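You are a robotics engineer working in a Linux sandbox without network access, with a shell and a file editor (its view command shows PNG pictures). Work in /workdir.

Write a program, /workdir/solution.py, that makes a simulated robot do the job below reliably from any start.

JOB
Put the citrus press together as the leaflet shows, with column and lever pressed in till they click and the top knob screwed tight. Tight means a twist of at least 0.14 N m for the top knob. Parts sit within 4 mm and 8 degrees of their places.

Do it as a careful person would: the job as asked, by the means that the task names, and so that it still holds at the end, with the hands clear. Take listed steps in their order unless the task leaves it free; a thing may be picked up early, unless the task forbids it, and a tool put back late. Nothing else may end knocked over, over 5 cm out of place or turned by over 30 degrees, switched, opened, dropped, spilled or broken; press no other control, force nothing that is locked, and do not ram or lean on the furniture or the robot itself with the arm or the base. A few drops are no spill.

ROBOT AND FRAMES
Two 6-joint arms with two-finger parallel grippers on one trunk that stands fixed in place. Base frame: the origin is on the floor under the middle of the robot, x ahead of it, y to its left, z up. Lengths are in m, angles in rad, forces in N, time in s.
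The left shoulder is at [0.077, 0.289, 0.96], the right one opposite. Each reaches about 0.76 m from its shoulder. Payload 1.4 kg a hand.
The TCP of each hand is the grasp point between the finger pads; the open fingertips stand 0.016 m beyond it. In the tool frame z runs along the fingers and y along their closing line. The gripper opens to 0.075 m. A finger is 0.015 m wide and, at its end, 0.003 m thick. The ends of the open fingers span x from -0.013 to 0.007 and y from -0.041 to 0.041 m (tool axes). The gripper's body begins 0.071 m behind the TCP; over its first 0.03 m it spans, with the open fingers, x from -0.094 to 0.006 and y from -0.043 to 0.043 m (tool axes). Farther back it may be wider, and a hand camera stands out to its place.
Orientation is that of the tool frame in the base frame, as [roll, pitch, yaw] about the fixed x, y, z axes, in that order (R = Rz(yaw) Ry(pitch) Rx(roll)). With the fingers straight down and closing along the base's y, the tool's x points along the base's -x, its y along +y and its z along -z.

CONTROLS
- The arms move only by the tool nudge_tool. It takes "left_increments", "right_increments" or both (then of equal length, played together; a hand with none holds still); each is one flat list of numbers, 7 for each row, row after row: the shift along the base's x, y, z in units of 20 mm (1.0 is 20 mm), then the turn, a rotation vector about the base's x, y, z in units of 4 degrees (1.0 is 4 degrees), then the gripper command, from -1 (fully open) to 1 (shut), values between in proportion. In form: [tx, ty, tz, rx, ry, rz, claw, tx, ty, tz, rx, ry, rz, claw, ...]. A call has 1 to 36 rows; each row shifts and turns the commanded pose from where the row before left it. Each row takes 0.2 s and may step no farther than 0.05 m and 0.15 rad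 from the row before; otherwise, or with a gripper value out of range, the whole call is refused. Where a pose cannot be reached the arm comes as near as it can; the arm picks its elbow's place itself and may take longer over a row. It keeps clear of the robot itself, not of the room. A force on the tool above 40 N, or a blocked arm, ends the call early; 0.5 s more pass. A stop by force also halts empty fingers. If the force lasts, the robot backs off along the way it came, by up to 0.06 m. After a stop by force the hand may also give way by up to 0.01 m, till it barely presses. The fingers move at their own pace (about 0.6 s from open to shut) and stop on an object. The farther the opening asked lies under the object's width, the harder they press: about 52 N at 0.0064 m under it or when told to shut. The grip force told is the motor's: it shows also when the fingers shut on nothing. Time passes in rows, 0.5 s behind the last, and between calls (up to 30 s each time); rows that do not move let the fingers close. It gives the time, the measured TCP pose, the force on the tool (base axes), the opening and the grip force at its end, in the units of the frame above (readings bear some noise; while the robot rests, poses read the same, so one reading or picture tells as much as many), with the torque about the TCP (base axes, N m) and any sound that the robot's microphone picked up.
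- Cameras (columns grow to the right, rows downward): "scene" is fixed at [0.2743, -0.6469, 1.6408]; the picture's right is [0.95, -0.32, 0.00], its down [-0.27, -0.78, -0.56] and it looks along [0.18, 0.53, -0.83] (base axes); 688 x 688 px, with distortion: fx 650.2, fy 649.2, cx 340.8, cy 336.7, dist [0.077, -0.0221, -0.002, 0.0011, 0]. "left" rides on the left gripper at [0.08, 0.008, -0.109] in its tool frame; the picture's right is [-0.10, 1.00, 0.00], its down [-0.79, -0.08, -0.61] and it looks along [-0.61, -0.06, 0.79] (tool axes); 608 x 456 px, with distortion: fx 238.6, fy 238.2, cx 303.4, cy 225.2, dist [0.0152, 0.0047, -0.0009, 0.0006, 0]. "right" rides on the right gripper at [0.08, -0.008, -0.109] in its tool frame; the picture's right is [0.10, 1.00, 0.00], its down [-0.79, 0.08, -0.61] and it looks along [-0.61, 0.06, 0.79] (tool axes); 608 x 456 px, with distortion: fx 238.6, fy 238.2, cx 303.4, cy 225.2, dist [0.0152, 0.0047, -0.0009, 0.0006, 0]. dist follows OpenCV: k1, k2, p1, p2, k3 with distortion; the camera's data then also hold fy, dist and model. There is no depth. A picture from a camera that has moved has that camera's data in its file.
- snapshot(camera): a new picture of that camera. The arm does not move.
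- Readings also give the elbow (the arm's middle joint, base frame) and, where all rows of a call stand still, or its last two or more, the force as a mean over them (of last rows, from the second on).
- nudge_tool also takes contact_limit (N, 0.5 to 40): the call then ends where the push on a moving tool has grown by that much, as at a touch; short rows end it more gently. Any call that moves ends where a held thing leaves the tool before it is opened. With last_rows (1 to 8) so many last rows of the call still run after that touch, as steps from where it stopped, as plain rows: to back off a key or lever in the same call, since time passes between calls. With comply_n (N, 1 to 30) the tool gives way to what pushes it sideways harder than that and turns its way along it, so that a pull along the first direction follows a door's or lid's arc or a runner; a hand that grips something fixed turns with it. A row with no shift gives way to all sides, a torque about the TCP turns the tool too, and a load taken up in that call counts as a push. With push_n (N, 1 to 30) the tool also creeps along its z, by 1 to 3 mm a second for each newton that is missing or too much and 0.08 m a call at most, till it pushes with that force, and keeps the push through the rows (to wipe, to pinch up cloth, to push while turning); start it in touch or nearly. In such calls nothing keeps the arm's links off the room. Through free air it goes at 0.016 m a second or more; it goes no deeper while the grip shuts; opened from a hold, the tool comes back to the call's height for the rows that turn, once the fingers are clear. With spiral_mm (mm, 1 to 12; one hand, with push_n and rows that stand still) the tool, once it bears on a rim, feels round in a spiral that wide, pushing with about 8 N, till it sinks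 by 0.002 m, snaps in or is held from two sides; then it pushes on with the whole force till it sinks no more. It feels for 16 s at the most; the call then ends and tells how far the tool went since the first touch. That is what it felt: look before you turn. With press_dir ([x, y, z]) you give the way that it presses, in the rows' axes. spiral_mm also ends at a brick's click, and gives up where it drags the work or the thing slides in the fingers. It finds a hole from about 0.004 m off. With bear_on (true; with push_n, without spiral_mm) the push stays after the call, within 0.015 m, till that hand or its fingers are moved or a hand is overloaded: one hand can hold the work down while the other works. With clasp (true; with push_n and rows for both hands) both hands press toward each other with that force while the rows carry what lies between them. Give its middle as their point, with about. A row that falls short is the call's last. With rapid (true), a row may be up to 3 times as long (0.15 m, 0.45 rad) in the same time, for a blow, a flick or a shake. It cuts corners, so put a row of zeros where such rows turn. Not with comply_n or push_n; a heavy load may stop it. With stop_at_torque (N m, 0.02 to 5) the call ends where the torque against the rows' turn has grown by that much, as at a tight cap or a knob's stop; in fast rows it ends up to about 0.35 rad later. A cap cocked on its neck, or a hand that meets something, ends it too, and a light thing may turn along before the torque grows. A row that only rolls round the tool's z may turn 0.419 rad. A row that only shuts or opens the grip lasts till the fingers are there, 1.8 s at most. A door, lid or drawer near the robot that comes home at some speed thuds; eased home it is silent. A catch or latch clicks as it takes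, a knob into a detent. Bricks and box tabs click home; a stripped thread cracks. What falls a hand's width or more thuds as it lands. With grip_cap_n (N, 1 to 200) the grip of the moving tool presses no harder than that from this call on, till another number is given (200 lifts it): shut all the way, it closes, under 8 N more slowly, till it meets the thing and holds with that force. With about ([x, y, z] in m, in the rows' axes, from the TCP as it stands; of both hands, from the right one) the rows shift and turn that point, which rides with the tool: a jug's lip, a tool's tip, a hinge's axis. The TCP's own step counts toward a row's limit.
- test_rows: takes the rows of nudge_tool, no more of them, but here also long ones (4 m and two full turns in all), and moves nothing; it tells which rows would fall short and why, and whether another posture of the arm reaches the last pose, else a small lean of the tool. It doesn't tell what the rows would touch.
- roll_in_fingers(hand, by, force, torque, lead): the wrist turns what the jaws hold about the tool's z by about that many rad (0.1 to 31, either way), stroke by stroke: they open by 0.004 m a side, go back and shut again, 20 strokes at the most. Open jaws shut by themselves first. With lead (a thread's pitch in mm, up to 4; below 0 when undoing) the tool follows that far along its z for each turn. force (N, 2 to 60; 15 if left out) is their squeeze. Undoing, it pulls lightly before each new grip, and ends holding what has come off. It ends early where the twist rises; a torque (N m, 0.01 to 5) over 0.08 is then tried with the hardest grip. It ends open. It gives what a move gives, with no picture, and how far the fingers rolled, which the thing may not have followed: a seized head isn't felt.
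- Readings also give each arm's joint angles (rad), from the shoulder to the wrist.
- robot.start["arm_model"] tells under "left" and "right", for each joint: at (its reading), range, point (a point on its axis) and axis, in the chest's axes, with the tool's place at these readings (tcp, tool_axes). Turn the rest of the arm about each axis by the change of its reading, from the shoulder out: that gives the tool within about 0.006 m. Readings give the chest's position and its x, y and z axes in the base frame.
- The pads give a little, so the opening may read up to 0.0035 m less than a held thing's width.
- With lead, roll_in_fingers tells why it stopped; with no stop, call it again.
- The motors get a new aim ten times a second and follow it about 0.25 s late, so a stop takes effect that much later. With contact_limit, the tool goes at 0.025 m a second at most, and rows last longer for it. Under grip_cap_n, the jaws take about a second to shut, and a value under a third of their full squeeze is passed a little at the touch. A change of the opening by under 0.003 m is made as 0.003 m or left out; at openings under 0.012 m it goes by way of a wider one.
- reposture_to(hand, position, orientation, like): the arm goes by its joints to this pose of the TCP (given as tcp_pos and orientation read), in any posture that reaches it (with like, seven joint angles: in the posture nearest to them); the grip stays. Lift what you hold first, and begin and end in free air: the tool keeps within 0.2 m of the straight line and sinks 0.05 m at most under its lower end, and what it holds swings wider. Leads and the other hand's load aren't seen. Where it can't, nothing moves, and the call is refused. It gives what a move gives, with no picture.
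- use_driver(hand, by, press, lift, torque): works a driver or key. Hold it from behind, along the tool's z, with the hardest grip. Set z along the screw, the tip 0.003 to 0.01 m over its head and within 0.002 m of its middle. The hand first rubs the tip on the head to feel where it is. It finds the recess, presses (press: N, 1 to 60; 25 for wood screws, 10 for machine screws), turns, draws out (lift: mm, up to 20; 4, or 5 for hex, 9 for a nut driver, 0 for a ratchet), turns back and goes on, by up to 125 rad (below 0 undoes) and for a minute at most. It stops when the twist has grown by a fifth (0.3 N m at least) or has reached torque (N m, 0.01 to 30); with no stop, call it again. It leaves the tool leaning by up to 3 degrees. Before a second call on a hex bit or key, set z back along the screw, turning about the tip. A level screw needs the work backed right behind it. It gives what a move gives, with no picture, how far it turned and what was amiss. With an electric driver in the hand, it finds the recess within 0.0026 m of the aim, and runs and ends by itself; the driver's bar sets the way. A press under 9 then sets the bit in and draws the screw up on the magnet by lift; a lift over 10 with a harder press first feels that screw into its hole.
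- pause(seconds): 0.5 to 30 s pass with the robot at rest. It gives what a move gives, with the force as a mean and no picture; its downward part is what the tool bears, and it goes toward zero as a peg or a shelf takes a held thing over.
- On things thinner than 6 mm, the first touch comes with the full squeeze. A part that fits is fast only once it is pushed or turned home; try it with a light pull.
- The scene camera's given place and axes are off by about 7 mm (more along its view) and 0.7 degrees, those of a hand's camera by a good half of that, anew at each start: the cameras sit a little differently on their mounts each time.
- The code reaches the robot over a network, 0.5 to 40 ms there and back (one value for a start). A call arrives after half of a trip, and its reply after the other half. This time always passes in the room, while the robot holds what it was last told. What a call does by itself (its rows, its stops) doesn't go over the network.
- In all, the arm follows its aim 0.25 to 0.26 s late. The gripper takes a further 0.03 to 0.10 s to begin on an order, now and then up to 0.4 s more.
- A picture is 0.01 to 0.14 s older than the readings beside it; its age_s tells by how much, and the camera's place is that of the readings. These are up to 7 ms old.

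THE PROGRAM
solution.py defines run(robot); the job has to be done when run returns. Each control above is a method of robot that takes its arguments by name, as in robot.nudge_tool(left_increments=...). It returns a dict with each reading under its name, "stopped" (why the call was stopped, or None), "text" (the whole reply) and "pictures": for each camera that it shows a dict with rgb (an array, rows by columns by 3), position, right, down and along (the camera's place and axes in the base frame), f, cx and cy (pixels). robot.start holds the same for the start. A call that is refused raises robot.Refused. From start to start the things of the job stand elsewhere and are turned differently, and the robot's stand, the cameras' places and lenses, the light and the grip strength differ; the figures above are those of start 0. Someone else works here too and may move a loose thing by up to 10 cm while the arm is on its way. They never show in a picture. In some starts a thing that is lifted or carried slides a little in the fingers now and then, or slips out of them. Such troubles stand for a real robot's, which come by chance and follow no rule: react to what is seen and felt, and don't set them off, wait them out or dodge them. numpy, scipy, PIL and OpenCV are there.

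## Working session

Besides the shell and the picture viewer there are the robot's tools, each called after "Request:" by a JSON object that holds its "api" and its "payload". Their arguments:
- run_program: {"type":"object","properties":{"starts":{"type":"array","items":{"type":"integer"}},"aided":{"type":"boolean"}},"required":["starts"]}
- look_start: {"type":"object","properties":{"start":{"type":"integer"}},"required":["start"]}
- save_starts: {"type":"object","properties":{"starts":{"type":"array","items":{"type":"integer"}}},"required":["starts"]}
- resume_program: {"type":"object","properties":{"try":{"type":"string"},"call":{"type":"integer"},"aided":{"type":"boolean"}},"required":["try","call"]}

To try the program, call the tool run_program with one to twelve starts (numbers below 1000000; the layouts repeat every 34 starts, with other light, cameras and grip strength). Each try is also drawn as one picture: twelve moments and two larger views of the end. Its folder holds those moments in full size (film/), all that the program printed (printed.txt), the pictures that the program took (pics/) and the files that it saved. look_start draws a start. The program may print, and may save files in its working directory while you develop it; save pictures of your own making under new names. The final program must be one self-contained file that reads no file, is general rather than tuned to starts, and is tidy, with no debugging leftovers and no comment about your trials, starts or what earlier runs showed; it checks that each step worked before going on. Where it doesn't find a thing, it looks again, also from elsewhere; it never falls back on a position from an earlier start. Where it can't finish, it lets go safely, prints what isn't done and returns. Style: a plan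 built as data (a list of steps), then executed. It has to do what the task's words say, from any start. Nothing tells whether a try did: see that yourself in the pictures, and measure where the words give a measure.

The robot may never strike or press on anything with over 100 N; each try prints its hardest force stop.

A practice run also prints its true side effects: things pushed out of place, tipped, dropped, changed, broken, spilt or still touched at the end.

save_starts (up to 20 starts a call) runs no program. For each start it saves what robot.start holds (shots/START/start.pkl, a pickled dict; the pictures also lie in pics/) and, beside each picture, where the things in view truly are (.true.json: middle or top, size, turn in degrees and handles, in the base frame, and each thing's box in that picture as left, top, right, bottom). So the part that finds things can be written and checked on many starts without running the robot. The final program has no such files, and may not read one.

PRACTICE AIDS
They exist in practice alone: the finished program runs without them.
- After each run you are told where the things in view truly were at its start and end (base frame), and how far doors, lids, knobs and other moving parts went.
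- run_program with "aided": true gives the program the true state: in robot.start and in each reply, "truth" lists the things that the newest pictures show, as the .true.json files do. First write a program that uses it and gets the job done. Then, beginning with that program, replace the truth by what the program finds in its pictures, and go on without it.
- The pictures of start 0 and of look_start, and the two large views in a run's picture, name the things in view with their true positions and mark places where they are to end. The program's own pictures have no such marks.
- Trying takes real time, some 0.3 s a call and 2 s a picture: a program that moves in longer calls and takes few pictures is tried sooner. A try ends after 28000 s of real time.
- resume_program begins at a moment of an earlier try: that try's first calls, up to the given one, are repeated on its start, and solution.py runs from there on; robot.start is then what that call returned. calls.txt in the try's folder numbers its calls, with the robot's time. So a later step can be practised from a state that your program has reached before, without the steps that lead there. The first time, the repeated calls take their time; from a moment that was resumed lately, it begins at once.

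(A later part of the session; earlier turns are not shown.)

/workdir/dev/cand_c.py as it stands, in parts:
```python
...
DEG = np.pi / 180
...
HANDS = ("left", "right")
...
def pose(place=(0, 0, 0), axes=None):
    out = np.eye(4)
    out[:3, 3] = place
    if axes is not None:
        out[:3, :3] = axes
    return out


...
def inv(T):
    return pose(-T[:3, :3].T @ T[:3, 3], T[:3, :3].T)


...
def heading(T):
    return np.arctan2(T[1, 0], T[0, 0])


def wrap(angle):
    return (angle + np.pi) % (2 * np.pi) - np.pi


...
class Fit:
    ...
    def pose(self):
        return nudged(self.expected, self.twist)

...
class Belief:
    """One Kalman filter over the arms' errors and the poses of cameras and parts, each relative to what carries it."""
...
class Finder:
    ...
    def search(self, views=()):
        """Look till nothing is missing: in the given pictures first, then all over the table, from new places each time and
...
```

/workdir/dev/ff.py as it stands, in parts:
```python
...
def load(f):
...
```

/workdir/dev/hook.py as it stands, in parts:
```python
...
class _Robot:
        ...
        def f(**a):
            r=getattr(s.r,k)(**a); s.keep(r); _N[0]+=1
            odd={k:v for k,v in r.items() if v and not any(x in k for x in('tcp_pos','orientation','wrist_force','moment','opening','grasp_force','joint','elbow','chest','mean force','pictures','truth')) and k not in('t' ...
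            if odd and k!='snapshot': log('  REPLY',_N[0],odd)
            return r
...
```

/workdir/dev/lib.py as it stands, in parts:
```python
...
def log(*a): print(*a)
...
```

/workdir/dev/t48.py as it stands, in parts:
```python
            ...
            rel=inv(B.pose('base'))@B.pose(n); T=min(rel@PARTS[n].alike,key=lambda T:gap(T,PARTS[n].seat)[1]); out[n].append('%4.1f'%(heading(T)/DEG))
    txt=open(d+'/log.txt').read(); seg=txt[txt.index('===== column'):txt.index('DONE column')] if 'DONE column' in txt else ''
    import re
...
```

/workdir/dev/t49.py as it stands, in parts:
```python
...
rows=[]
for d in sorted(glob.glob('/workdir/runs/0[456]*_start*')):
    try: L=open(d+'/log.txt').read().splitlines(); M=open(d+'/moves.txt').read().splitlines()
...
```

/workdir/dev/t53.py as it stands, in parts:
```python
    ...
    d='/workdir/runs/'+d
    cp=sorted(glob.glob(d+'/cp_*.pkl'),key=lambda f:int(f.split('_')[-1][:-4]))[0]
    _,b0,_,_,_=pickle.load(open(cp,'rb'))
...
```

```bash
cd /workdir; for s in 1056 1057 1053 1055; do echo "#### $s"; sed -n '/===== lever/,/DONE lever/p' runs/069_start$s/log.txt | grep -v "sure\|CHECK\|JABYAW" | tr -s ' ' | sed 's/cpu.*//' | cut -c1-150; done
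```

```text
#### 1056
 903.5 ===== lever
 903.5 look 525 scene lea:0.77/0.7 bas:0.77/0.1 hea:0.62/0.2 rin:0.68/0.1 fun:0.74/0.1 col!:0.30/0.0 str:0.55/0.2 cup:0.70/0.1 spr:0.66/0.1 spa:0.78/0
 903.5 best lever right skew 0 cost 2.6 final True w 10 at [-0. 12. 56.] pick (-83, 0) place (63, 90) [ 562.8 -150.7] 
 911.5 look 528 right lev:0.53/1.4
 913.6 settle True [-0.1 -1. -1. -0. 0. -0.1] bias [ 1.4 2.9 -12.4 14.8 2.3 5.5] 
 913.6 look 531 right lev:0.65/0.8
 916.9 settle False [ 1.2 -2.2 1.6 0. -0.2 -0.2] bias [0.8 0.2 3.7 0.7 1.4 6.5] 
 919.3 look 538 right lev:0.54/2.0
 919.3 take lever opening 9.1 inhand [-0. 9.1 -0.5 13.3 0.4 -0.1] F [-0.6 0.1 -1.9] dz 14.1 
 919.3 best lever right skew 0 cost 0.1 final True w 10 at [-0. 21.1 55.5] pick (-84, -1) place (33, 77) [ 562.8 -150.7] 
 926.5 look 540 right lea:0.76/0.9 hea:0.45/1.1 kno:0.59/0.5 buf:0.90/0.2 spr:0.46/0.4 lev:0.65/2.6
 927.9 look 542 right lea:0.74/1.2 hea:0.48/1.2 col:0.40/0.5 spr:0.47/0.3 kno:0.59/0.6 buf:0.90/0.3 lev:0.61/1.6
 932.9 watch True [-152.6 223.1 70.8] 
 932.9 look 544 left lea:0.80/0.5 hea:0.54/0.9 spr:0.59/0.3 col!:0.25/0.2 str:0.65/0.4 kno:0.60/1.0 buf:0.83/0.3 rin:0.54/0.2 fun:0.76/0.5 lev:0.67/2.
 934.6 settle True [ 0.5 0.3 -1.5 0.3 -0. 0.2] bias [ 3.4 0.6 -6.5 8.2 -2.5 5.5] 
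 935.5 z 20 off [ 0.6 -0. 18.8 0.2 -0.2 -0.1] F [0.2 0.5 0.4] push 0
 935.5 TRUE-BEL [-0.6 -1.6 10. ] yaw -4.0 tilt 2 true [ 38.9 -1. 273. ]
 936.5 z 15 off [-1.5 -1. 11.6 -0.1 0.6 -0.1] F [0.4 0.4 1.4] push 2
 936.5 TRUE-BEL [-0.4 -0.9 9.2] yaw -4.0 tilt 2 true [ 38.8 -2. 265. ]
 937.5 z 1 off [ 4.1 0.8 10.7 0.7 -2.1 -0. ] F [0.4 0.3 1. ] push 0
 937.5 TRUE-BEL [-0.7 -1.8 10.2] yaw -4.0 tilt 4 true [ 38.9 0. 265. ]
 938.7 z 9 off [ 0.6 -1.3 12.2 0.2 -1.4 -0.2] F [1.6 1. 1.8] push 5
 938.7 TRUE-BEL [-1.1 -0.3 8.6] yaw -4.0 tilt 3 true [ 38.8 -3. 265. ]
 941.3 z 9 off [-5.8 -2.3 -7.5 -0.3 1.8 -0.4] F [2.9 1.3 0.1] push 7
 941.3 TRUE-BEL [-0.6 0.1 7.3] yaw -4.0 tilt 4 true [ 38.7 -5. 244. ]
 942.3 z 0 off [-4.8 -0.4 -9.1 -0. 0.8 -0.2] F [ 0. -1.3 3. ] push 4
 942.3 TRUE-BEL [-0.4 -1.4 8.9] yaw -4.0 tilt 4 true [ 38.7 -5. 244. ]
 943.6 jab 9.0 [ 0. -2. -0.8 0.4 -0.5 -0.3] False
 945.8 jab 12.7 [-0.5 -1.2 -0.5 0.3 -0.5 -0.3] False
 948.0 jab 16.4 [-0.3 -1.3 -0.6 0.4 -0.5 -0.7] False
 951.0 jab 20.099999999999998 [-0.2 -1.7 -0.5 0.4 -0.8 -0.7] False
 951.8 look 567 left lea:0.81/0.5 hea:0.53/0.7 col!:0.24/0.0 spr:0.56/0.5 str:0.80/0.2 kno:0.61/0.6 buf:0.76/0.4 rin:0.57/0.1 fun:0.76/0.6 lev:0.84/1.
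 951.8 look 568 right hea:0.42/1.7 lea:0.77/1.1 col:0.46/1.1 spr:0.46/0.7 str!:0.28/0.3 kno:0.41/0.4 buf:0.86/0.7 lev:0.60/2.0
 951.8 z 0 off [ 1.5 2.6 3.3 3.6 -5.7 -1.1] F [3.8 0.5 1. ] push 0
 951.8 TRUE-BEL [ 1.4 -1.1 -1.9] yaw -5.0 tilt 5 true [ 39.7 -5. 245. ]
 955.7 look 573 left lea:0.81/0.2 hea:0.54/0.4 col!:0.23/0.1 spr:0.58/0.3 str:0.77/0.2 kno:0.59/0.4 buf:0.68/0.5 rin:0.56/0.1 fun:0.79/0.4 lev:0.89/2.
 955.7 look 574 right lea:0.77/0.7 hea:0.45/2.5 str:0.39/0.5 col:0.54/0.9 spr:0.46/0.9 kno:0.53/0.2 buf:0.89/0.2 lev:0.67/0.9
 955.7 z 0 off [-0.7 1. -0.1 1.4 -0.1 -1.6] F 
 955.7 TRUE-BEL [-0.3 -2. -0. ] yaw -7.0 tilt 2 true [ 39.8 -2. 244. ]
 972.4 look 580 right lea:0.79/1.1 hea:0.56/1.3 rin:0.65/0.5 lev:0.75/1.5 col!:0.28/0.1 spr:0.52/0.3 str!:0.30/0.1 kno:0.48/0.9 buf:0.72/0.6 fun:0.70/
 975.9 settle True [-0.7 0.2 0. -0.2 -0. -0.2] bias [ 7.7 5.4 -22.2 13. -9.8 10.7] 
 978.2 jab 9.0 [-0.2 0.5 -0.6 0.1 -0.1 -0.4] False
 979.6 jab 12.7 [-0. 0.4 -0.5 0.2 -0.2 -0.5] False
 979.6 REPLY 589 {'heard': 'snap'}
 981.8 jab 16.4 [ 0.1 0.3 -1.2 0.1 -0. -0.7] True
 984.4 look 593 right lea:0.80/2.7 hea:0.56/1.7 rin:0.67/0.5 lev:0.68/2.4 col!:0.24/0.1 spr:0.48/0.2 str!:0.20/0.2 kno:0.46/1.2 buf:0.74/0.4 fun:0.73/
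 984.4 DONE lever off [-0.1 1. -0.5 1.5 -0.4 -2. ]
#### 1057
 962.2 ===== lever
 962.2 look 573 scene lea:0.79/0.6 bas:0.65/0.2 rin:0.40/0.1 hea:0.56/0.3 lev:0.68/0.1 fun:0.58/0.1 spr:0.47/0.0 str:0.33/0.1
 962.2 best lever right skew 0 cost 2.0 final True w 22 at [ 0. -12. 114.5] pick (-75, 1) place (23, 91) [502.6 -65.5] 
 970.5 look 576 right lea:0.87/1.9 lev:0.52/1.0
 971.9 settle True [ 0.5 0.3 1.3 0.2 -0.2 0. ] bias [ 0.4 -2.1 6.7 -10.2 5.3 -2.6] 
 971.9 look 578 right lea:0.89/0.6 lev:0.54/0.5
 974.8 settle True [-0. -0. 0. 0.3 0.1 0.1] bias [ 0.3 -1.4 9.7 -10.7 -0.7 -3.1] 
 977.4 look 584 right lea:0.89/0.2 lev:0.49/0.3
 977.4 take lever opening 21.3 inhand [-0. 0.3 0.4 0.5 -0. 0. ] F [-8.3 2.7 -0.9] dz 7.8 
 977.4 best lever right skew 0 cost 0.0 final True w 22 at [ -0. -11.7 114.9] pick (-75, 0) place (23, 91) [502.6 -65.5] 
 984.0 look 586 right lea:0.77/0.5 kno:0.76/0.6 lev:0.70/1.1
 985.1 look 588 right lea:0.77/0.7 kno:0.54/2.3 lev:0.70/0.5
 989.7 watch True [-85.7 196.3 58. ] 
 989.7 look 590 left lea:0.84/1.9 hea:0.58/0.7 col!:0.13/0.4 kno:0.57/1.2 buf:0.81/0.3 spr:0.55/0.9 lev:0.70/0.8
 990.8 settle True [ 0.1 -0.8 0.4 0.1 0.1 -0.3] bias [ 0.9 3.1 13. -22. 0.5 -4.8] 
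 992.0 z 20 off [ 0.1 -0.1 20.7 0.2 -0.1 -0.3] F [ 0.2 -1.4 0.3] push 0
 992.0 TRUE-BEL [ 0.4 -1.6 1.1] yaw -8.0 tilt 1 true [ 40.3 0.3 266. ]
 993.0 z 15 off [-0. -0.4 21.2 0. -0.4 -0.1] F [-1.2 -1.4 2.5] push 2
 993.0 TRUE-BEL [-0.1 -1.5 -0.4] yaw -8.0 tilt 1 true [ 40.1 -0.7 265. ]
 994.0 z 15 off [ 0.6 -0.5 21.5 0. -0.5 -0.1] F [-0.7 -0.5 3. ] push 3
 994.0 TRUE-BEL [ 0.4 -1.4 -0.7] yaw -8.0 tilt 1 true [ 40.3 0.3 265. ]
 995.8 z 15 off [ 0.3 -0.3 21.4 0.1 -0.6 -0.1] F [ 0.2 -0.6 1.4] push 3
 995.8 TRUE-BEL [-0. -1.5 -0.5] yaw -8.0 tilt 2 true [ 40.1 -0.7 265. ]
 998.0 z 15 off [-0. -0.6 21.2 0.1 -0.6 -0.3] F [-1.3 -0.6 1.2] push 3
 998.0 TRUE-BEL [ 0.2 -1.3 -0.4] yaw -8.0 tilt 1 true [ 40.1 -0.7 265. ]
1000.6 z 15 off [ 0.5 -0.3 21.4 0.2 -0.7 -0.1] F [1.1 0.1 1.9] push 4
1000.6 TRUE-BEL [-0.3 -1.3 -0.6] yaw -8.0 tilt 1 true [ 40.1 -0.7 265. ]
1004.4 z 15 off [ 1.1 -1.5 21.7 0.3 -0.6 -0.6] F [3.6 1.2 3.6] push 4
1004.4 TRUE-BEL [-1.9 -1. -0.9] yaw -8.0 tilt 1 true [ 40.9 -1.8 265. ]
1007.0 z 15 off [ 0.8 -1.3 22.2 0.2 -0.8 -0.4] F [-0.4 -0.3 5.2] push 6
1007.0 TRUE-BEL [-2.3 -1.3 -1.4] yaw -8.0 tilt 1 true [ 40.7 -2.8 265. ]
1008.0 look 609 right kno:0.66/0.9 lea:0.71/0.5 lev:0.70/1.1
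1008.0 look 610 left lea:0.85/0.6 hea:0.56/0.6 col!:0.21/0.4 kno:0.56/0.8 buf:0.78/0.3 spr:0.49/0.5 lev:0.75/1.4
1012.5 watch True [ 93.7 200.2 -12.7] 
1012.5 look 612 left lea:0.79/2.5 hea:0.60/2.0 col:0.36/0.6 spr:0.57/0.6 kno:0.47/0.4 buf:0.81/0.8 lev!:0.32/1.8 str:0.44/0.9
1015.9 settle True [-0.4 -0.4 0.2 0. 0. 0. ] bias [ 5.2 7. 3.9 -21.9 -3.2 -5.3] 
1017.0 z 20 off [ 0.6 0.1 20.9 0.2 -0.3 0.1] F [-0.9 -0.3 0.2] push 0
1017.0 TRUE-BEL [ 0.1 -0.8 1.9] yaw -8.0 tilt 2 true [ 39.3 0.5 267. ]
1018.0 z 15 off [-0.9 0.8 19.2 -0. -0.1 -0.2] F [-0.2 -1.4 0.9] push 2
1018.0 TRUE-BEL [ 0.5 -2.8 1.6] yaw -8.0 tilt 1 true [ 40.1 -0.7 265. ]
1019.0 z 15 off [-0.5 0.5 19.2 -0. -0.2 0.1] F [-0.7 -1.5 4.7] push 3
1019.0 TRUE-BEL [ 0.2 -2.5 1.6] yaw -8.0 tilt 1 true [ 40.1 -0.7 265. ]
1021.2 z 15 off [ 0.4 1. 19.7 0.1 -0.4 0.2] F [-0.4 -0.2 1. ] push 3
1021.2 TRUE-BEL [ 0.6 -1.8 1.1] yaw -8.0 tilt 1 true [ 39.3 0.5 265. ]
1024.0 z 15 off [ 0.8 -0.6 19.6 0.2 -0.5 -0. ] F [0.7 0.4 0.9] push 3
1024.0 TRUE-BEL [-0.8 -1.1 1.2] yaw -8.0 tilt 1 true [ 40.1 -0.7 265. ]
1027.4 z 15 off [ 0.7 0.8 20.2 0.5 -0.7 -0. ] F [0.8 0.6 1. ] push 4
1027.4 TRUE-BEL [-0.4 -3.2 0.6] yaw -8.0 tilt 0 true [ 41.1 -0.8 265. ]
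1032.6 z 15 off [ 1.5 -1. 20.5 0.3 -0.6 -0. ] F [-1.3 -0.3 -0.6] push 4
1032.6 TRUE-BEL [-3.2 -1.6 0.3] yaw -8.0 tilt 2 true [ 40.7 -2.8 265. ]
1036.0 z 15 off [ 0.1 -0.8 20.8 0.4 -0.8 -0.1] F [2.3 1.8 3.2] push 6
1036.0 TRUE-BEL [-2.6 -2.6 -1. ] yaw -9.0 tilt 1 true [ 41.5 -4. 264. ]
1037.0 look 634 right kno:0.70/2.4 lea:0.82/0.4 lev:0.63/2.0
1037.0 look 635 left lea:0.79/0.5 hea:0.58/0.8 col!:0.33/0.4 spr:0.56/0.4 kno:0.45/0.4 buf:0.80/0.5 str:0.58/0.4 lev:0.51/1.4
1045.1 watch True [-239.1 132.3 73.9] 
1045.1 look 637 left lea:0.85/0.7 hea:0.53/0.8 spr:0.54/0.9 col!:0.24/0.6 rin:0.57/0.2 kno:0.54/0.4 buf:0.77/0.2 lev:0.74/2.9
1047.6 settle True [-0.3 -0.3 0.5 0.1 -0. 0.1] bias [ 4.2 6. 10.4 -25.5 -1.4 -8.3] 
1048.7 z 20 off [-0.1 -0.8 19.9 0.1 -0. -0.3] F [-1.3 -0.1 0.1] push 0
1048.7 TRUE-BEL [-0.4 -0. 0.9] yaw -9.0 tilt 2 true [ 39.1 -0.5 265. ]
1049.7 z 15 off [-4.3 -2.3 4.5 -1.2 1.8 0.3] F [-0.1 -0.1 0.4] push 2
1049.7 TRUE-BEL [ 0.7 0.8 -0.7] yaw -8.0 tilt 1 true [ 38. -1.3 248. ]
1050.5 z 1 off [-1.4 0.9 -1.2 -0.3 0.4 0.1] F [-1.1 -0.7 3.5] push 0
1050.5 TRUE-BEL [ 0.4 -1.1 1. ] yaw -9.0 tilt 1 true [ 38.1 -0.3 244. ]
1051.5 z 0 off [ 0.2 -0.5 0.5 -0. -0.4 0. ] F [0. 0. 3.1] push 4
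1051.5 TRUE-BEL [-0.1 0.6 -0.7] yaw -9.0 tilt 2 true [ 38.1 -0.3 244. ]
1052.9 jab 9.0 [-0.5 0. -1.6 0.3 -0. 0. ] False
1055.1 jab 12.7 [-0.8 -0.9 -1.4 0.6 -0.4 -0.1] False
1057.3 jab 16.4 [-2.1 0. -1.3 0.7 -0.4 -0. ] False
1060.4 jab 20.099999999999998 [-1.7 -1.7 -1.6 0.5 -0.1 0.4] False
1061.2 look 658 left lea:0.85/0.4 hea:0.55/0.4 col!:0.22/0.4 spr:0.52/0.6 rin:0.55/0.3 kno:0.56/0.3 buf:0.72/0.3 lev:0.82/0.3
1061.2 look 659 right hea:0.61/4.4 lea:0.74/1.8 buf:0.89/0.5 kno:0.41/1.5 lev:0.69/0.9
1061.2 z 0 off [-2.2 -1.1 -0.5 0.5 -0.9 0.7] F [-0.6 1.1 0. ] push 0
1061.2 TRUE-BEL [0.8 0.7 1.3] yaw -9.0 tilt 3 true [ 38.7 -2.4 245. ]
1065.2 look 664 left lea:0.85/0.3 hea:0.53/0.2 col!:0.24/0.5 spr:0.52/0.5 rin:0.53/0.2 kno:0.58/0.3 buf:0.74/0.2 lev:0.84/1.0
1065.2 look 665 right hea:0.45/3.0 lea:0.66/4.0 kno:0.52/0.7 buf:0.86/0.7 lev:0.77/0.7
1065.2 z 0 off [-0.4 0.4 0.2 0.6 -0.4 0.5] F 
1065.2 TRUE-BEL [ 0.4 -0.5 -0.3] yaw -5.0 tilt 2 true [ 39.1 -0.5 244. ]
1079.4 look 670 right lea:0.84/1.0 hea:0.53/1.6 lev:0.82/0.9 spr:0.51/0.9 kno:0.51/0.9 rin:0.58/0.7 buf:0.81/0.5
1084.2 settle False [-1.6 1. -1.8 -0. 0.3 0. ] bias [ 3. -10.3 24.2 -21.6 -0.6 -3.7] 
1086.5 jab 9.0 [ 0.4 0. 0. -0. -0.2 -0.1] False
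1087.9 jab 12.7 [-0.8 0.8 -0.5 0.3 -0.2 -0. ] False
1087.9 REPLY 681 {'heard': 'snap'}
1089.4 jab 16.4 [-0.6 0.9 -0.7 0.3 -0.2 -0.1] True
1092.2 look 685 right lea:0.83/2.3 hea:0.55/1.3 lev:0.83/0.8 rin:0.63/0.9 spr:0.52/0.9 kno:0.51/1.2 buf:0.70/0.6 bas:0.70/0.4
1092.2 DONE lever off [-0.3 0.4 0.1 0.7 -0.7 0.9]
#### 1053
1093.7 ===== lever
1093.7 look 738 scene lea:0.90/0.4 bas:0.76/0.1 fun:0.69/0.1 rin:0.66/0.1 cup:0.62/0.1 str:0.41/0.0 lev:0.73/0.2 hea:0.43/0.1
1093.7 best lever left skew 0 cost 1.2 final True w 22 at [ 0. -12. 80.8] pick (-13, 0) place (-41, 91) [ 464.9 -195.9] 
1104.6 look 742 left bas:0.65/0.8 lea:0.90/1.0 rin:0.68/0.6 col:0.48/0.1 spr:0.46/0.2 spa:0.82/0.6 lev:0.46/0.5 fun:0.61/0.2 cup:0.79/0.4
1106.1 settle True [ 0.7 0.2 0.4 -0.2 -0. 0. ] bias [ 0.7 1.8 3.1 -0.1 -1.6 2.3] 
1106.1 look 744 left bas:0.69/0.7 lea:0.91/0.2 rin:0.73/0.4 col:0.47/0.2 lev:0.40/0.8 spa:0.85/0.6 spr:0.47/0.4 fun:0.66/0.3
1107.7 settle True [-0.7 0.2 0.6 -0.1 0. 0. ] bias [ 0.7 1.8 3.1 -0.1 -1.6 2.3] 
1110.2 look 748 left bas:0.70/0.4 lea:0.91/0.8 rin:0.69/0.8 col:0.53/0.3 spa:0.85/0.7 spr:0.44/0.4 cup:0.70/0.1 lev:0.45/0.7 fun:0.60/0.2
1110.2 take lever opening 21.2 inhand [-0.2 1.1 -1.2 -0.2 0.2 0.2] F [-1.3 1.1 -2.3] dz 6.8 
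1110.2 best lever left skew 0 cost 0.0 final True w 22 at [ -0.2 -10.9 79.5] pick (-13, 0) place (-41, 91) [ 464.9 -196. ] 
1119.3 look 750 left lea:0.73/3.8 hea:0.55/3.2 kno:0.49/1.6 buf:0.83/0.5 lev:0.60/1.3
1120.4 look 752 left lea:0.69/2.2 hea:0.48/1.2 kno:0.47/0.8 buf:0.77/0.8 lev:0.58/0.7
1124.1 watch True [-161.3 -138. 60.1] 
1124.1 look 754 right lea:0.82/2.1 hea:0.55/1.2 rin:0.69/0.6 fun:0.73/0.2 str:0.54/0.1 spr:0.56/0.8 col!:0.24/0.7 kno:0.61/0.6 buf:0.82/0.6 lev:0.74/1
1126.0 settle True [ 0.1 0.9 -0.3 -0.1 0. 0. ] bias [ 0.8 3. 2.6 -5.4 -6.2 -0.5] 
1127.0 z 20 off [ 0.6 0.2 21.2 -0.3 -0.1 -0. ] F [-0.4 0.2 -0.7] push 0
1127.0 TRUE-BEL [1.6 1. 0.1] yaw -22.0 tilt 1 true [ 36.9 -3.3 265. ]
1128.0 z 15 off [-3.2 1.5 7.5 1.3 1.1 -0.3] F [-0.4 -0.3 0. ] push 2
1128.0 TRUE-BEL [ 1.9 0.6 -0.2] yaw -23.0 tilt 1 true [ 38.4 -1.7 251. ]
1129.0 z 1 off [-1.5 -0. 0.4 0.2 0.1 -0.2] F [-0.6 -0.1 0.3] push 0
1129.0 TRUE-BEL [1.4 0.8 0.9] yaw -22.0 tilt 2 true [ 38.4 -1.7 245. ]
1130.2 z 0 off [-0.9 -0.5 0.4 -0.1 -0.1 -0.2] F [-2.7 1.8 0.1] push 4
1130.2 TRUE-BEL [ 1.1 0.9 -0.1] yaw -22.0 tilt 2 true [ 38.4 -1.7 244. ]
1132.3 jab 9.0 [-0.7 -0.8 -1.2 -0.1 -0.1 0.1] False
1134.5 jab 12.7 [ 1.3 0. 0.4 0. -0.2 -0. ] False
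1134.5 REPLY 769 {'heard': 'snap'}
1137.5 jab 16.4 [-0. 0.6 -0.9 -0.4 -0.6 0. ] True
1140.7 look 774 right lea:0.83/0.6 hea:0.53/0.7 rin:0.64/0.9 fun:0.71/0.4 str:0.55/0.3 col!:0.22/0.3 spr:0.55/0.5 kno:0.63/0.3 buf:0.69/0.7 lev:0.79/0
1140.7 look 775 left lea:0.73/1.4 hea:0.45/1.0 col!:0.14/0.8 lev:0.71/1.5 kno:0.39/1.2 buf:0.54/1.2 spr:0.46/0.3
1140.7 z 0 off [-0.4 -1.4 -0.8 -0.8 -0.7 0.7] F 
1140.7 TRUE-BEL [1.3 0.9 0.2] yaw -22.0 tilt 2 true [ 38.4 -1.7 243. ]
1140.7 DONE lever off [-0.4 -1.4 -0.8 -0.8 -0.7 0.7]
#### 1055
1037.8 ===== lever
1037.8 look 576 scene lea:0.70/0.4 bas:0.68/0.2 hea:0.44/0.3 rin:0.52/0.2 fun:0.59/0.3 str:0.51/0.1 lev:0.72/0.1 spr:0.34/0.1 kno:0.54/0.2 buf:0.64/0.
1037.8 best lever right skew 0 cost 2.4 final True w 22 at [ 0. -10. 119.] pick (12, 20) place (152, -70) [440.7 -14.2] 
1045.4 look 579 right lea:0.84/1.2 lev:0.59/0.5
1046.7 settle True [ 1.5 -0.3 0.8 0.3 -0.1 -0.1] bias [ 2.3 7.9 -0.9 -7.6 7.8 9. ] 
1046.7 look 581 right lea:0.80/1.3 lev:0.55/0.3
1048.7 settle True [-0.8 -0.7 -1.1 0.1 0.3 -0.1] bias [ 3.1 6.6 0.8 -5.8 8. 9.4] 
1051.1 look 586 right lea:0.82/2.2 lev:0.62/1.5
1051.1 take lever opening 21.4 inhand [ 0.2 2.2 -0.6 -0.4 0.4 -0.2] F [-0.2 0.3 -2. ] dz 7.2 
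1051.1 best lever right skew 0 cost 0.5 final True w 22 at [ 0.2 -7.8 118.4] pick (12, 19) place (151, -69) [440.7 -14.2] 
1058.7 look 588 right lea:0.85/1.4 hea:0.44/1.7 kno:0.43/0.8 lev:0.74/1.1
1059.7 look 590 right lea:0.87/1.3 hea:0.45/1.5 kno:0.46/0.4 lev:0.71/0.5
1068.5 watch True [ 96.4 190.1 59.1] 
1068.5 look 593 left lea:0.71/2.0 hea:0.47/1.7 rin:0.43/1.2 spr:0.53/1.2 fun:0.58/1.8 col!:0.19/0.6 str:0.40/0.8 kno:0.47/1.1 buf:0.78/0.1 lev:0.64/2.
1072.0 settle True [-0.7 0.4 1.4 -0.1 -0.2 0.1] bias [ 2.5 27.4 -40. 34.5 1. 29.2] 
1073.1 z 20 off [ 2.9 1.1 20.9 0.2 -0.8 0.1] F [-0.3 1.8 1.6] push 0
1073.1 TRUE-BEL [0.5 1.5 0.4] yaw 32.0 tilt 2 true [ 41. 0.6 265. ]
1074.0 z 15 off [ 1.4 1.4 21.3 0.9 -0.9 -0.1] F [0.2 0.1 0.9] push 2
1074.0 TRUE-BEL [ 1.2 0. -0. ] yaw 31.0 tilt 2 true [ 39.9 -1.4 265. ]
1075.0 z 15 off [ 1.4 1.1 21.4 0.7 -0.9 -0.2] F [1.1 0.7 2.1] push 3
1075.0 TRUE-BEL [ 1.2 0.1 -0.1] yaw 31.0 tilt 2 true [ 39.9 -1.4 265. ]
1076.7 z 15 off [ 0.4 0.6 21.5 1. -0.7 -0.2] F [0.1 1.7 2. ] push 3
1076.7 TRUE-BEL [ 0.9 -0.1 -0.2] yaw 31.0 tilt 2 true [ 38.9 -2.3 265. ]
1078.9 z 15 off [-5.1 -0. 9.1 0.7 1.2 0.1] F [2.4 9.1 1.3] push 3
1078.9 TRUE-BEL [ 2. 0.1 -1.8] yaw 32.0 tilt 2 true [ 36.9 -2.3 251. ]
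1079.8 z 1 off [-2.7 -2.2 1.1 0.4 0.3 0.3] F [0.7 4.5 0.6] push 0
1079.8 TRUE-BEL [0.8 1.9 0.2] yaw 32.0 tilt 2 true [ 36.9 -2.3 245. ]
1080.8 z 0 off [-2.2 -2. 1.2 0.6 -0.1 0.1] F [0.9 0.1 3.1] push 4
1080.8 TRUE-BEL [ 0.8 1. -0.9] yaw 32.0 tilt 2 true [ 36.8 -3.3 244. ]
1082.1 jab 9.0 [-2.5 -1.9 -0.2 0.9 -1. -0.2] False
1083.5 jab 12.7 [-1.9 -1.1 1.7 0.5 -0.7 -0. ] False
1085.6 jab 16.4 [-0.9 -1.3 -0.2 0.3 -0.3 -0.1] False
1087.7 jab 20.099999999999998 [-1.4 -1.3 0.2 0.5 -0.8 -0.3] False
1088.5 look 621 left lea:0.68/1.5 hea:0.46/1.6 rin:0.54/0.5 fun:0.74/0.8 col!:0.19/0.3 spr:0.50/1.0 str:0.45/0.4 kno:0.46/0.7 buf:0.78/0.4 cup:0.64/0.
1088.5 look 622 right lea:0.87/2.0 hea:0.50/2.0 kno:0.36/0.8 lev:0.69/1.4
1088.5 z 0 off [ 0. -1.7 2. 1.2 -3. -0.1] F [ 1.2 1.4 -0.4] push 0
1088.5 TRUE-BEL [ 0.1 0.5 -0.6] yaw 32.0 tilt 4 true [ 34.8 -4.2 245. ]
1092.5 look 627 left lea:0.66/1.7 hea:0.45/1.1 rin:0.49/0.7 fun:0.75/0.7 col!:0.18/0.2 spr:0.54/0.8 str:0.42/0.3 kno:0.51/0.4 buf:0.78/0.5 cup:0.66/0.
1092.5 look 628 right lea:0.82/2.4 hea:0.39/1.4 lev:0.73/1.2 kno:0.42/0.5 fun:0.53/0.2
1092.5 z 0 off [-1.2 -0.2 0.5 1.2 0.5 -0.2] F 
1092.5 TRUE-BEL [-0.1 1.9 0.8] yaw 38.0 tilt 1 true [ 37.9 -1.3 245. ]
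1108.1 look 633 right lea:0.90/1.6 hea:0.63/1.0 lev:0.75/2.0 kno:0.49/0.6 spr:0.44/0.6 rin:0.54/0.2 buf:0.57/1.4
1113.0 settle True [-0.4 0.3 0.3 -0.2 -0.1 -0.2] bias [ 6.4 14.6 -19.6 4.2 3.2 14. ] 
1115.2 jab 9.0 [ 0.1 0.8 -0. -0.3 0.3 0. ] False
1116.5 jab 12.7 [ 1.2 -0. 0.2 -0.3 0.3 -0.1] False
1116.5 REPLY 644 {'heard': 'snap'}
1117.9 jab 16.4 [-0.3 0.6 -1.3 -0.1 0.4 -0. ] True
1120.5 look 648 right lea:0.91/1.4 hea:0.65/1.1 lev:0.77/1.8 kno:0.48/0.5 spr:0.61/0.4 col!:0.08/0.2 buf:0.72/1.0 rin:0.69/0.2
1120.5 DONE lever off [-0.6 0.3 0.7 1.4 0.5 -0.2]
```

```bash
cd /workdir; cat src/e_parts.py | sed -n 60,185p; for s in 1056 1057 1053 1055; do grep -E "DONE (cup|ring|funnel|strainer)" runs/069_start$s/log.txt | tr -s ' '; done
```

```text
        self.alike = np.array([way @ rot_z(k * 2 * np.pi / turns) for way in ways_up for k in range(turns)])
        self.rest, self.halfway = self.grounded(rest), halfway and self.grounded(rot_x(halfway * DEG))

    def grounded(self, T):
        return shift(z=-carry(T, self.mesh.points)[:, 2].min()) @ T

    @cached_property
    def falls(self):
        """All the poses in which the part can come to rest, its usual one first."""
        downs, heights, poses = self.wrapping[:, :3], -self.wrapping @ np.r_[self.balance, 1], [self.rest]
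        for down, height in sorted(zip(downs, heights), key=lambda face: face[1]):
            if (height < heights[downs @ down > np.cos(35 * DEG)].min() + 1e-4 and height < 0.035
                    and all((self.alike[:, :3, :3] @ down @ -T[2, :3]).max() < np.cos(25 * DEG) for T in poses)):
                poses.append(self.grounded(pose(axes=Rotation.align_vectors([-UP], [down])[0].as_matrix())))
        return poses

    def stages(self, lies):
        """Poses to lay the part in if one grasp can't turn it all the way; a round one only when it is overturned."""
        if self.halfway is not None and lies[2, 2] < self.halfway[2, 2] - 0.4:
            return [self.halfway]
        return self.falls[1:] if self.turns <= 4 else []

    def lies_flat(self, T):
        """Whether the pose is that of the usual rest on the table."""
        return np.allclose(T[2], self.rest[2] + (0, 0, 0, TABLE_TOP), atol=1e-4)

    @cached_property
    def solid(self):
        return Solid(self.lofts, cell=max(1.0, self.mesh.radius / 0.08 if self.mesh.radius > 0.11 else 0))

    def layer(self, distance):
        """Points about 8 mm apart, that far off the part's surface."""
        shell = np.argwhere(abs(self.solid.grid - distance) < 0.7 * self.solid.cell) * self.solid.cell + self.solid.low
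        return shell[np.unique(np.round(shell / 0.008), axis=0, return_index=True)[1]]

    @cached_property
    def hull(self):
        return self.layer(0.0)

    @cached_property
    def halo(self):
        """Points around the part, but for those in a round part's hollow."""
        points = self.layer(0.008 if self.mesh.radius < 0.2 else 0.014)
        return points[(points @ self.wrapping[:, :3].T + self.wrapping[:, 3]).max(1) > 0.004] if self.turns > 4 else points

    @cached_property
    def wrapping(self):
        """The planes of the convex hull."""
        return ConvexHull(np.vstack([ring for rings in self.lofts for ring in rings]) * MM).equations

    def tints(self, points):
        return np.where(self.steel(*(points / MM).T), GREY, self.tint) if self.steel else np.full(len(points), self.tint)

    @cached_property
    def grasps(self):
        tools, costs = zip(*(pinch.grasps(self) for pinch in self.pinches))
        widths = np.repeat([pinch.width for pinch in self.pinches], [len(c) for c in costs])
        needed = (np.vstack(tools)[:, 2, 2] < 0.05) | (len(self.alike) == self.turns)
        return np.vstack(tools)[needed], np.concatenate(costs)[needed], widths[needed]


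def base_lofts():
    plate = [ring * np.c_[1 - 0.00136 * (ring[:, 1] + 55), np.ones((len(ring), 2))]
             for ring in bevelled(59.9, 95, 30.4, 0, 17.9, 2.8, y=-55, facets=6, foot=6.4)]
    return [capped(plate), sleeve(20.3, 10.5, 0.8, 17.91, 45, 2.2, foot=0),
            lathe([(30.2, 17.91), (33, 17.91), (33, 22), (30.2, 22), (30.2, 17.91)], y=-80)]


def ring_lofts():
    return [sleeve(19, 10.5, 3, 0, 27, 3), lathe([(34.2, 0), (40.9, 0), (40.9, 19.7), (34.2, 19.7), (34.2, 0)], y=-80),
            capped(bevelled(7.8, 14, 1, 0.1, 20.7, 1, y=-29, foot=0))]


def head_lofts():
    dome = [(0, 0), (35, 0), (35, 11), (28.2, 22.5), (23.2, 32.8), (13.9, 39), (0, 41)]
    hub = [(0, 11.9), (10.7, 11.9), (10.7, 33.9), (5.7, 33.9), (5.7, 13), (0, 13)]
    return [sleeve(20, 10.5, 3, 0, 45, 3.2, half_y=22), capped(bevelled(7.9, 17.6, 2, 14.7, 35.4, 2, y=-32.6)),
            lathe(dome, y=-80), lathe(hub, x=38, facets=24), capped(bevelled(15.5, 10.9, 1, 0.2, 11.9, 1, x=33.5))]


def column_lofts():
    sections = ((8, 0), (10, 3), (10, 112), (9.78, 114), (9.78, 180), (10, 182), (10, 201), (8.1, 204))
    return [capped([oblong(half, half, 0, z, facets=1) for half, z in sections]),
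            lathe([(0, 204.01), (3.7, 204.01), (3.7, 216), (0, 216)], facets=16)]


def funnel_lofts(ledge):
    return [lathe([(13.8, 0), (14.4, 0), (14.4, 7.9), (32.6, 15.7), (39.4, 27), (39.4, 42), (38.4, 42), (38.4, ledge),
                   (31.9, ledge), (31.9, 16.7), (13.8, 8.3), (13.8, 0)])]


def leaflet_lofts(depth):
    return [capped([oblong(210, depth / 2, 0, 0, y=depth / 2 - 96.5, facets=1), oblong(210, 0.5, 0, 265, y=40, facets=1)])]


PARTS = {part.name: part for part in [
    Part("base", base_lofts(), (0, 0, 0), [Pinch(40.6, (24, 42), 17, turn=turn) for turn in (0, 90)], mass=0, tint=ORANGE),
    Part("column", column_lofts(), (0, 0, 18), [Pinch(20, (70, 135), 9), Pinch(20, (20, 190), 9, cost=0.5)],
         turns=4, mass=0.23, rest=LYING, grain=4, fold=0.9),
    Part("cup", [lathe([(0, 0), (27.9, 0), (27.8, 52), (27, 52), (27, 1.6), (0, 1.6)])], (0, -80, 18),
         [Pinch(56, (16, 51))], turns=24, mass=0.12, halfway=90),
    Part("spacer", [sleeve(15, 10.5, 2, 0, 40, 2)], (0, 0, 45), [Pinch(30, (2, 38), 12.5)], turns=4, mass=0.12,
         tint=BLACK, reversible=True),
    Part("ring arm", ring_lofts(), (0, 0, 85),
         [Pinch(38, (3, 24), 16)] + [Pinch(7, (2, 19), at=(37.5 * np.sin(a * DEG), -80 - 37.5 * np.cos(a * DEG)),
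                                           turn=a + 90, cost=1.1) for a in (-120, -90, -45, 0, 45, 90, 120)],
         mass=0.25, balance=(0, -40, 11), tint=ORANGE),
    Part("funnel", funnel_lofts(31.3), (0, -80, 78), [Pinch(2, (32, 42), at=(38.9, 0))], turns=24, drawn=funnel_lofts(29.3),
         halfway=75),
    Part("strainer", [lathe([(0, 0), (35.5, 0), (35.5, 2.5), (25, 2.5), (24.6, 13), (21.5, 25), (11.7, 36), (0, 42)])],
         (0, -80, 108), [Pinch(49, (4, 17))], turns=24, halfway=45),
    Part("spring", [lathe([(15.5, 0), (18, 0), (18, 48), (15.5, 48), (15.5, 0)])], (0, 0, 112), [Pinch(36, (2, 46))], turns=24,
         drawn=[wire(16.65, 0.85, *coil) for coil in ((6.5, 2.2, 47.2), (1, 1.21, 1.21), (1, 46.79, 46.79))],
         crisp=0.5, phases=5, reversible=True),
    Part("head", head_lofts(), (0, 0, 160),
         [Pinch(40, (3, 42), 19), Pinch(44, (3, 42), 17, turn=90), Pinch(16, (16, 33), 14, at=(0, -35))],
         mass=0.35, balance=(4, -40, 20), crisp=0.6, tint=ORANGE, steel=lambda x, y, z: (y < -50) | ((x > 24) & (z > 12))),
    Part("buffer", [sleeve(17.1, 10.5, 3.4, 0, 16, 3)], (0, 0, 205), [Pinch(34, (2.5, 13.5), 13.5)], turns=4, tint=RED,
         reversible=True),
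    Part("knob", [lathe([(4.3, 0), (11.9, 0), (11.9, 8.5), (18.3, 8.5), (18.3, 20.4), (15.5, 24), (0, 24), (0, 14), (4.3, 14),
                         (4.3, 0)])], (0, 0, 222), [Pinch(36, (9, 21))], turns=24, tint=BLACK, crisp=0.6, halfway=90),
    Part("lever", [lathe([(0, 0), (4.6, 0), (4.6, 69.7), (9.1, 69.7), (10.9, 74.3), (10.9, 136), (7.4, 142), (0, 142)], facets=24)],
         (38, 0, 173), [Pinch(21.8, (75, 120)), Pinch(9.6, (40, 68), cost=0.3)], turns=36, mass=0.1, rest=LYING,
         tint=BLACK, steel=lambda x, y, z: z < 70),
    Part("leaflet", leaflet_lofts(193), drawn=leaflet_lofts(1), tint=PAPER, headings=(-126, -54), grain=3),
]}
 240.3 DONE cup off [-0.7 0.4 -0.3 -0.4 0.3 0.6]
 336.5 DONE ring arm off [ 0.5 -0.1 0.7 0.3 -2.1 0.4]
 371.8 DONE funnel off [ 0.8 -0. 0.2 -0.2 -0.1 0.1]
 412.4 DONE strainer off [-1.3 -1. 0.1 -0.3 -1.7 0.3]
 224.4 DONE cup off [-0.7 0.1 -0.2 0.2 0.9 -0.3]
 327.7 DONE ring arm off [-0.1 0.2 0.5 0.4 -2.5 -0.1]
 365.8 DONE funnel off [ 0.4 0. 0.4 -0.3 -0.1 -0.1]
 408.1 DONE strainer off [-0.7 0.7 0. 0.3 -1.7 0.1]
 247.6 DONE cup off [ 0.3 0.7 -0.1 0.2 0.7 0.1]
 351.0 DONE ring arm off [-0.8 0.1 -3. -1.9 0.9 0. ]
 392.8 DONE funnel off [ 1.2 0.6 0.1 -0.2 -0.1 -0.1]
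 440.0 DONE strainer off [ 0.5 -0.2 0.2 -1.5 0.4 0. ]
 349.2 DONE cup off [-1.4 -0.8 0. -0. 1.2 -0.2]
 500.7 DONE ring arm off [ 0.4 0.1 -0.3 2. 0.1 -0.4]
 539.2 DONE funnel off [-0.9 -0.8 -0.3 0.3 0.1 0.1]
 579.5 DONE strainer off [-1.3 -0.6 -0.9 1.5 0.1 -0.2]
```

```bash
cd /workdir/dev; cat > t58.py <<'E'
from lib import *
import re
rows=[]
for d in sorted(glob.glob('/workdir/runs/0[456]*_start*')):
    try: L=open(d+'/log.txt').read()
    except Exception: continue
    if 'DONE lever' not in L or '===== column' not in L: continue
    cp=sorted(glob.glob(d+'/cp_*.pkl'),key=lambda f:int(f.split('_')[-1][:-4]))[-1]
    _,b,_,_,_=pickle.load(open(cp,'rb')); B=Belief(); arms=b.pop('arms'); B.__dict__.update(b)
    for h in HANDS: B.arms[h].__dict__.update(arms[h])
    base=B.pose('base'); yaw=lambda n:(wrap(heading(B.pose(n))-heading(base))/DEG+45)%90-45
    off=lambda n:(inv(base)@B.pose(n))[:2,3]*1e3-(0,-80)
    col=L[L.index('===== column'):L.index('DONE column')]
    k=col.index('snap') if 'snap' in col else 0
    path='home' if re.search(r'z 0 off \[[^\]]*\] F  push',col[:k]) else 'insert'
    rows.append((path,d[14:],yaw('ring arm'),yaw('head'),yaw('column'),off('funnel'),off('strainer')))
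for r in sorted(rows,key=lambda r:(r[0],r[2])): print(r[0],r[1],'ring %.1f head %.1f col %.1f'%r[2:5],np.round(r[5],1),np.round(r[6],1))
E
python t58.py
```

```text
insert 041_start44 ring -2.4 head -2.7 col -2.4 [-4.6  0.2] [-4.2 -0. ]
insert 045_start65 ring -2.2 head -1.8 col -1.8 [-2.4  2.5] [-2.5  2.4]
insert 058_start1015 ring -1.9 head -2.0 col -1.7 [-2.2  1.5] [-2.1  1.1]
insert 061_start1030 ring -1.6 head -1.9 col -1.2 [-1.6  1.4] [-1.  1.]
insert 061_start1026 ring -1.6 head -1.6 col -1.5 [-2.4  1.5] [-1.4  0.5]
insert 054_start540 ring -1.4 head -1.6 col -1.2 [-1.6  1.8] [-0.5  1. ]
insert 060_start1023 ring -1.4 head -1.9 col -1.2 [-1.4  0.1] [-1.6  0.2]
insert 061_start1025 ring -1.3 head -1.4 col -1.1 [-1.1  1.3] [-1.6  0.8]
insert 061_start1028 ring -1.2 head -1.4 col -1.3 [-1.3  1.5] [-1.1  1.5]
insert 058_start1016 ring -1.1 head -1.2 col -0.8 [-0.9  0.3] [-1.4 -0.9]
insert 044_start20 ring -1.0 head -1.5 col -1.2 [-0.7  0.9] [-0.8  0.3]
insert 069_start1055 ring -1.0 head -1.0 col -0.7 [-1.6 -0.1] [-2.7 -1. ]
insert 041_start40 ring -1.0 head -0.9 col -1.2 [-0.7  2.1] [-0.1  1.7]
insert 061_start1031 ring -0.9 head -1.4 col -0.9 [-0.9  2.1] [-1.5  2.1]
insert 045_start67 ring -0.7 head -0.6 col -0.8 [-0.1  1.3] [-0.2 -0.2]
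insert 069_start1053 ring -0.7 head -0.7 col -1.0 [-1.1  1.4] [-1.7  0.4]
insert 048_start1008 ring -0.7 head -0.9 col -0.4 [-1.1  0.3] [-1.9  0.8]
insert 041_start43 ring -0.6 head -1.0 col -0.9 [0.2 1.8] [0.7 1.8]
insert 060_start1020 ring -0.5 head -0.4 col -0.5 [ 0.3 -0. ] [ 1.1 -1.4]
insert 060_start1024 ring -0.4 head -0.3 col -0.5 [-1.3  1.8] [-0.5  1.5]
insert 044_start18 ring -0.4 head -0.5 col -0.7 [-1.4  1.4] [-0.6  0.6]
insert 061_start1029 ring -0.4 head -0.3 col -0.2 [-0.1  0.7] [0.6 1.1]
insert 044_start22 ring -0.4 head -0.6 col -0.4 [0.1 1.4] [0.5 1.3]
insert 045_start19 ring -0.3 head -0.4 col -0.4 [-0.2  0.4] [-1.9 -0.5]
insert 058_start1013 ring -0.2 head -0.4 col -0.3 [-0.7  0.8] [-1.2 -0.4]
insert 048_start1005 ring -0.2 head -0.4 col -0.4 [-0.   1.6] [-0.   1.4]
insert 045_start61 ring -0.2 head -0.6 col -0.4 [0.5 0.8] [ 1.9 -1. ]
insert 060_start1021 ring -0.2 head -0.5 col -0.4 [-0.3  0.4] [-0.2 -0.6]
insert 048_start1002 ring -0.1 head -0.1 col 0.0 [-0.8  1.5] [-1.5  0.5]
insert 045_start66 ring -0.1 head -0.4 col -0.4 [-0.5  0.2] [-0.5 -0.5]
insert 044_start24 ring -0.0 head -0.4 col -0.2 [-0.4  0.7] [-0.7  0.2]
insert 060_start1019 ring 0.0 head 0.0 col -0.4 [-0.7  1.7] [-1.3  0.6]
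insert 064_start83 ring 0.0 head -0.0 col 0.0 [0.4 1.1] [1.1 0.4]
insert 060_start1018 ring 0.0 head -0.1 col -0.2 [-0.6  0.5] [-1.   0.1]
insert 048_start1003 ring 0.1 head 0.1 col 0.1 [-0.4  1.8] [-0.6  1.7]
insert 058_start1010 ring 0.1 head -0.3 col 0.2 [-0.1  0. ] [-0.3 -0.7]
insert 046_start63 ring 0.1 head 0.8 col -0.1 [0.8 1.1] [-0.8 -0.3]
insert 045_start53 ring 0.1 head -0.1 col -0.2 [-0.   1.8] [-0.1  1.9]
insert 054_start561 ring 0.2 head 0.5 col 0.0 [-0.4  1.5] [-1.1  0.7]
insert 041_start51 ring 0.2 head 0.1 col -0.1 [0.4 1.6] [1.5 1.2]
insert 060_start1022 ring 0.2 head 0.4 col 0.1 [0.9 1.5] [0.4 0.3]
insert 041_start45 ring 0.3 head -0.0 col 0.0 [-0.6  0.5] [-1.9  0.7]
insert 041_start47 ring 0.3 head 0.4 col 0.3 [1.1 1. ] [1.4 0.1]
insert 060_start1017 ring 0.3 head 0.2 col 0.5 [0.  0.8] [ 0.5 -0.3]
insert 048_start1004 ring 0.4 head 0.2 col 0.2 [0.7 1.8] [1. 1.]
insert 048_start1006 ring 0.4 head -0.1 col 0.3 [0.7 0. ] [ 0.5 -0.3]
insert 048_start1001 ring 0.4 head 0.1 col 0.7 [0.6 0.8] [0.1 0.1]
insert 061_start1027 ring 0.5 head 0.5 col 0.4 [0.8 1.3] [0.2 1.4]
insert 044_start26 ring 0.5 head 0.4 col 0.2 [0.9 0.8] [1.6 0.4]
insert 069_start1056 ring 0.5 head -0.0 col -0.1 [0.7 1.1] [1.5 0.1]
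insert 044_start25 ring 0.5 head 0.3 col 0.8 [1.2 0.4] [ 2.4 -1. ]
insert 041_start50 ring 0.6 head 0.6 col 0.6 [0.7 1.8] [1.1 1.2]
insert 061_start1032 ring 0.7 head 0.4 col 0.4 [0.6 0.6] [-1.3  0.3]
insert 058_start1009 ring 0.7 head 0.4 col 0.9 [0.3 0.8] [-0.1  0.1]
insert 058_start1012 ring 0.9 head 0.6 col 0.8 [2.1 1.1] [2.6 0.8]
insert 044_start23 ring 1.1 head 0.7 col 0.8 [2.  0.6] [2.  0.8]
insert 069_start1057 ring 1.3 head 0.8 col 1.3 [1.6 1.7] [1.  1.3]
insert 058_start1011 ring 1.4 head 1.2 col 1.6 [1.9 0.7] [ 1.3 -0.2]
insert 045_start59 ring 2.0 head 1.6 col 1.8 [2.9 0.6] [ 3.6 -0.2]
```

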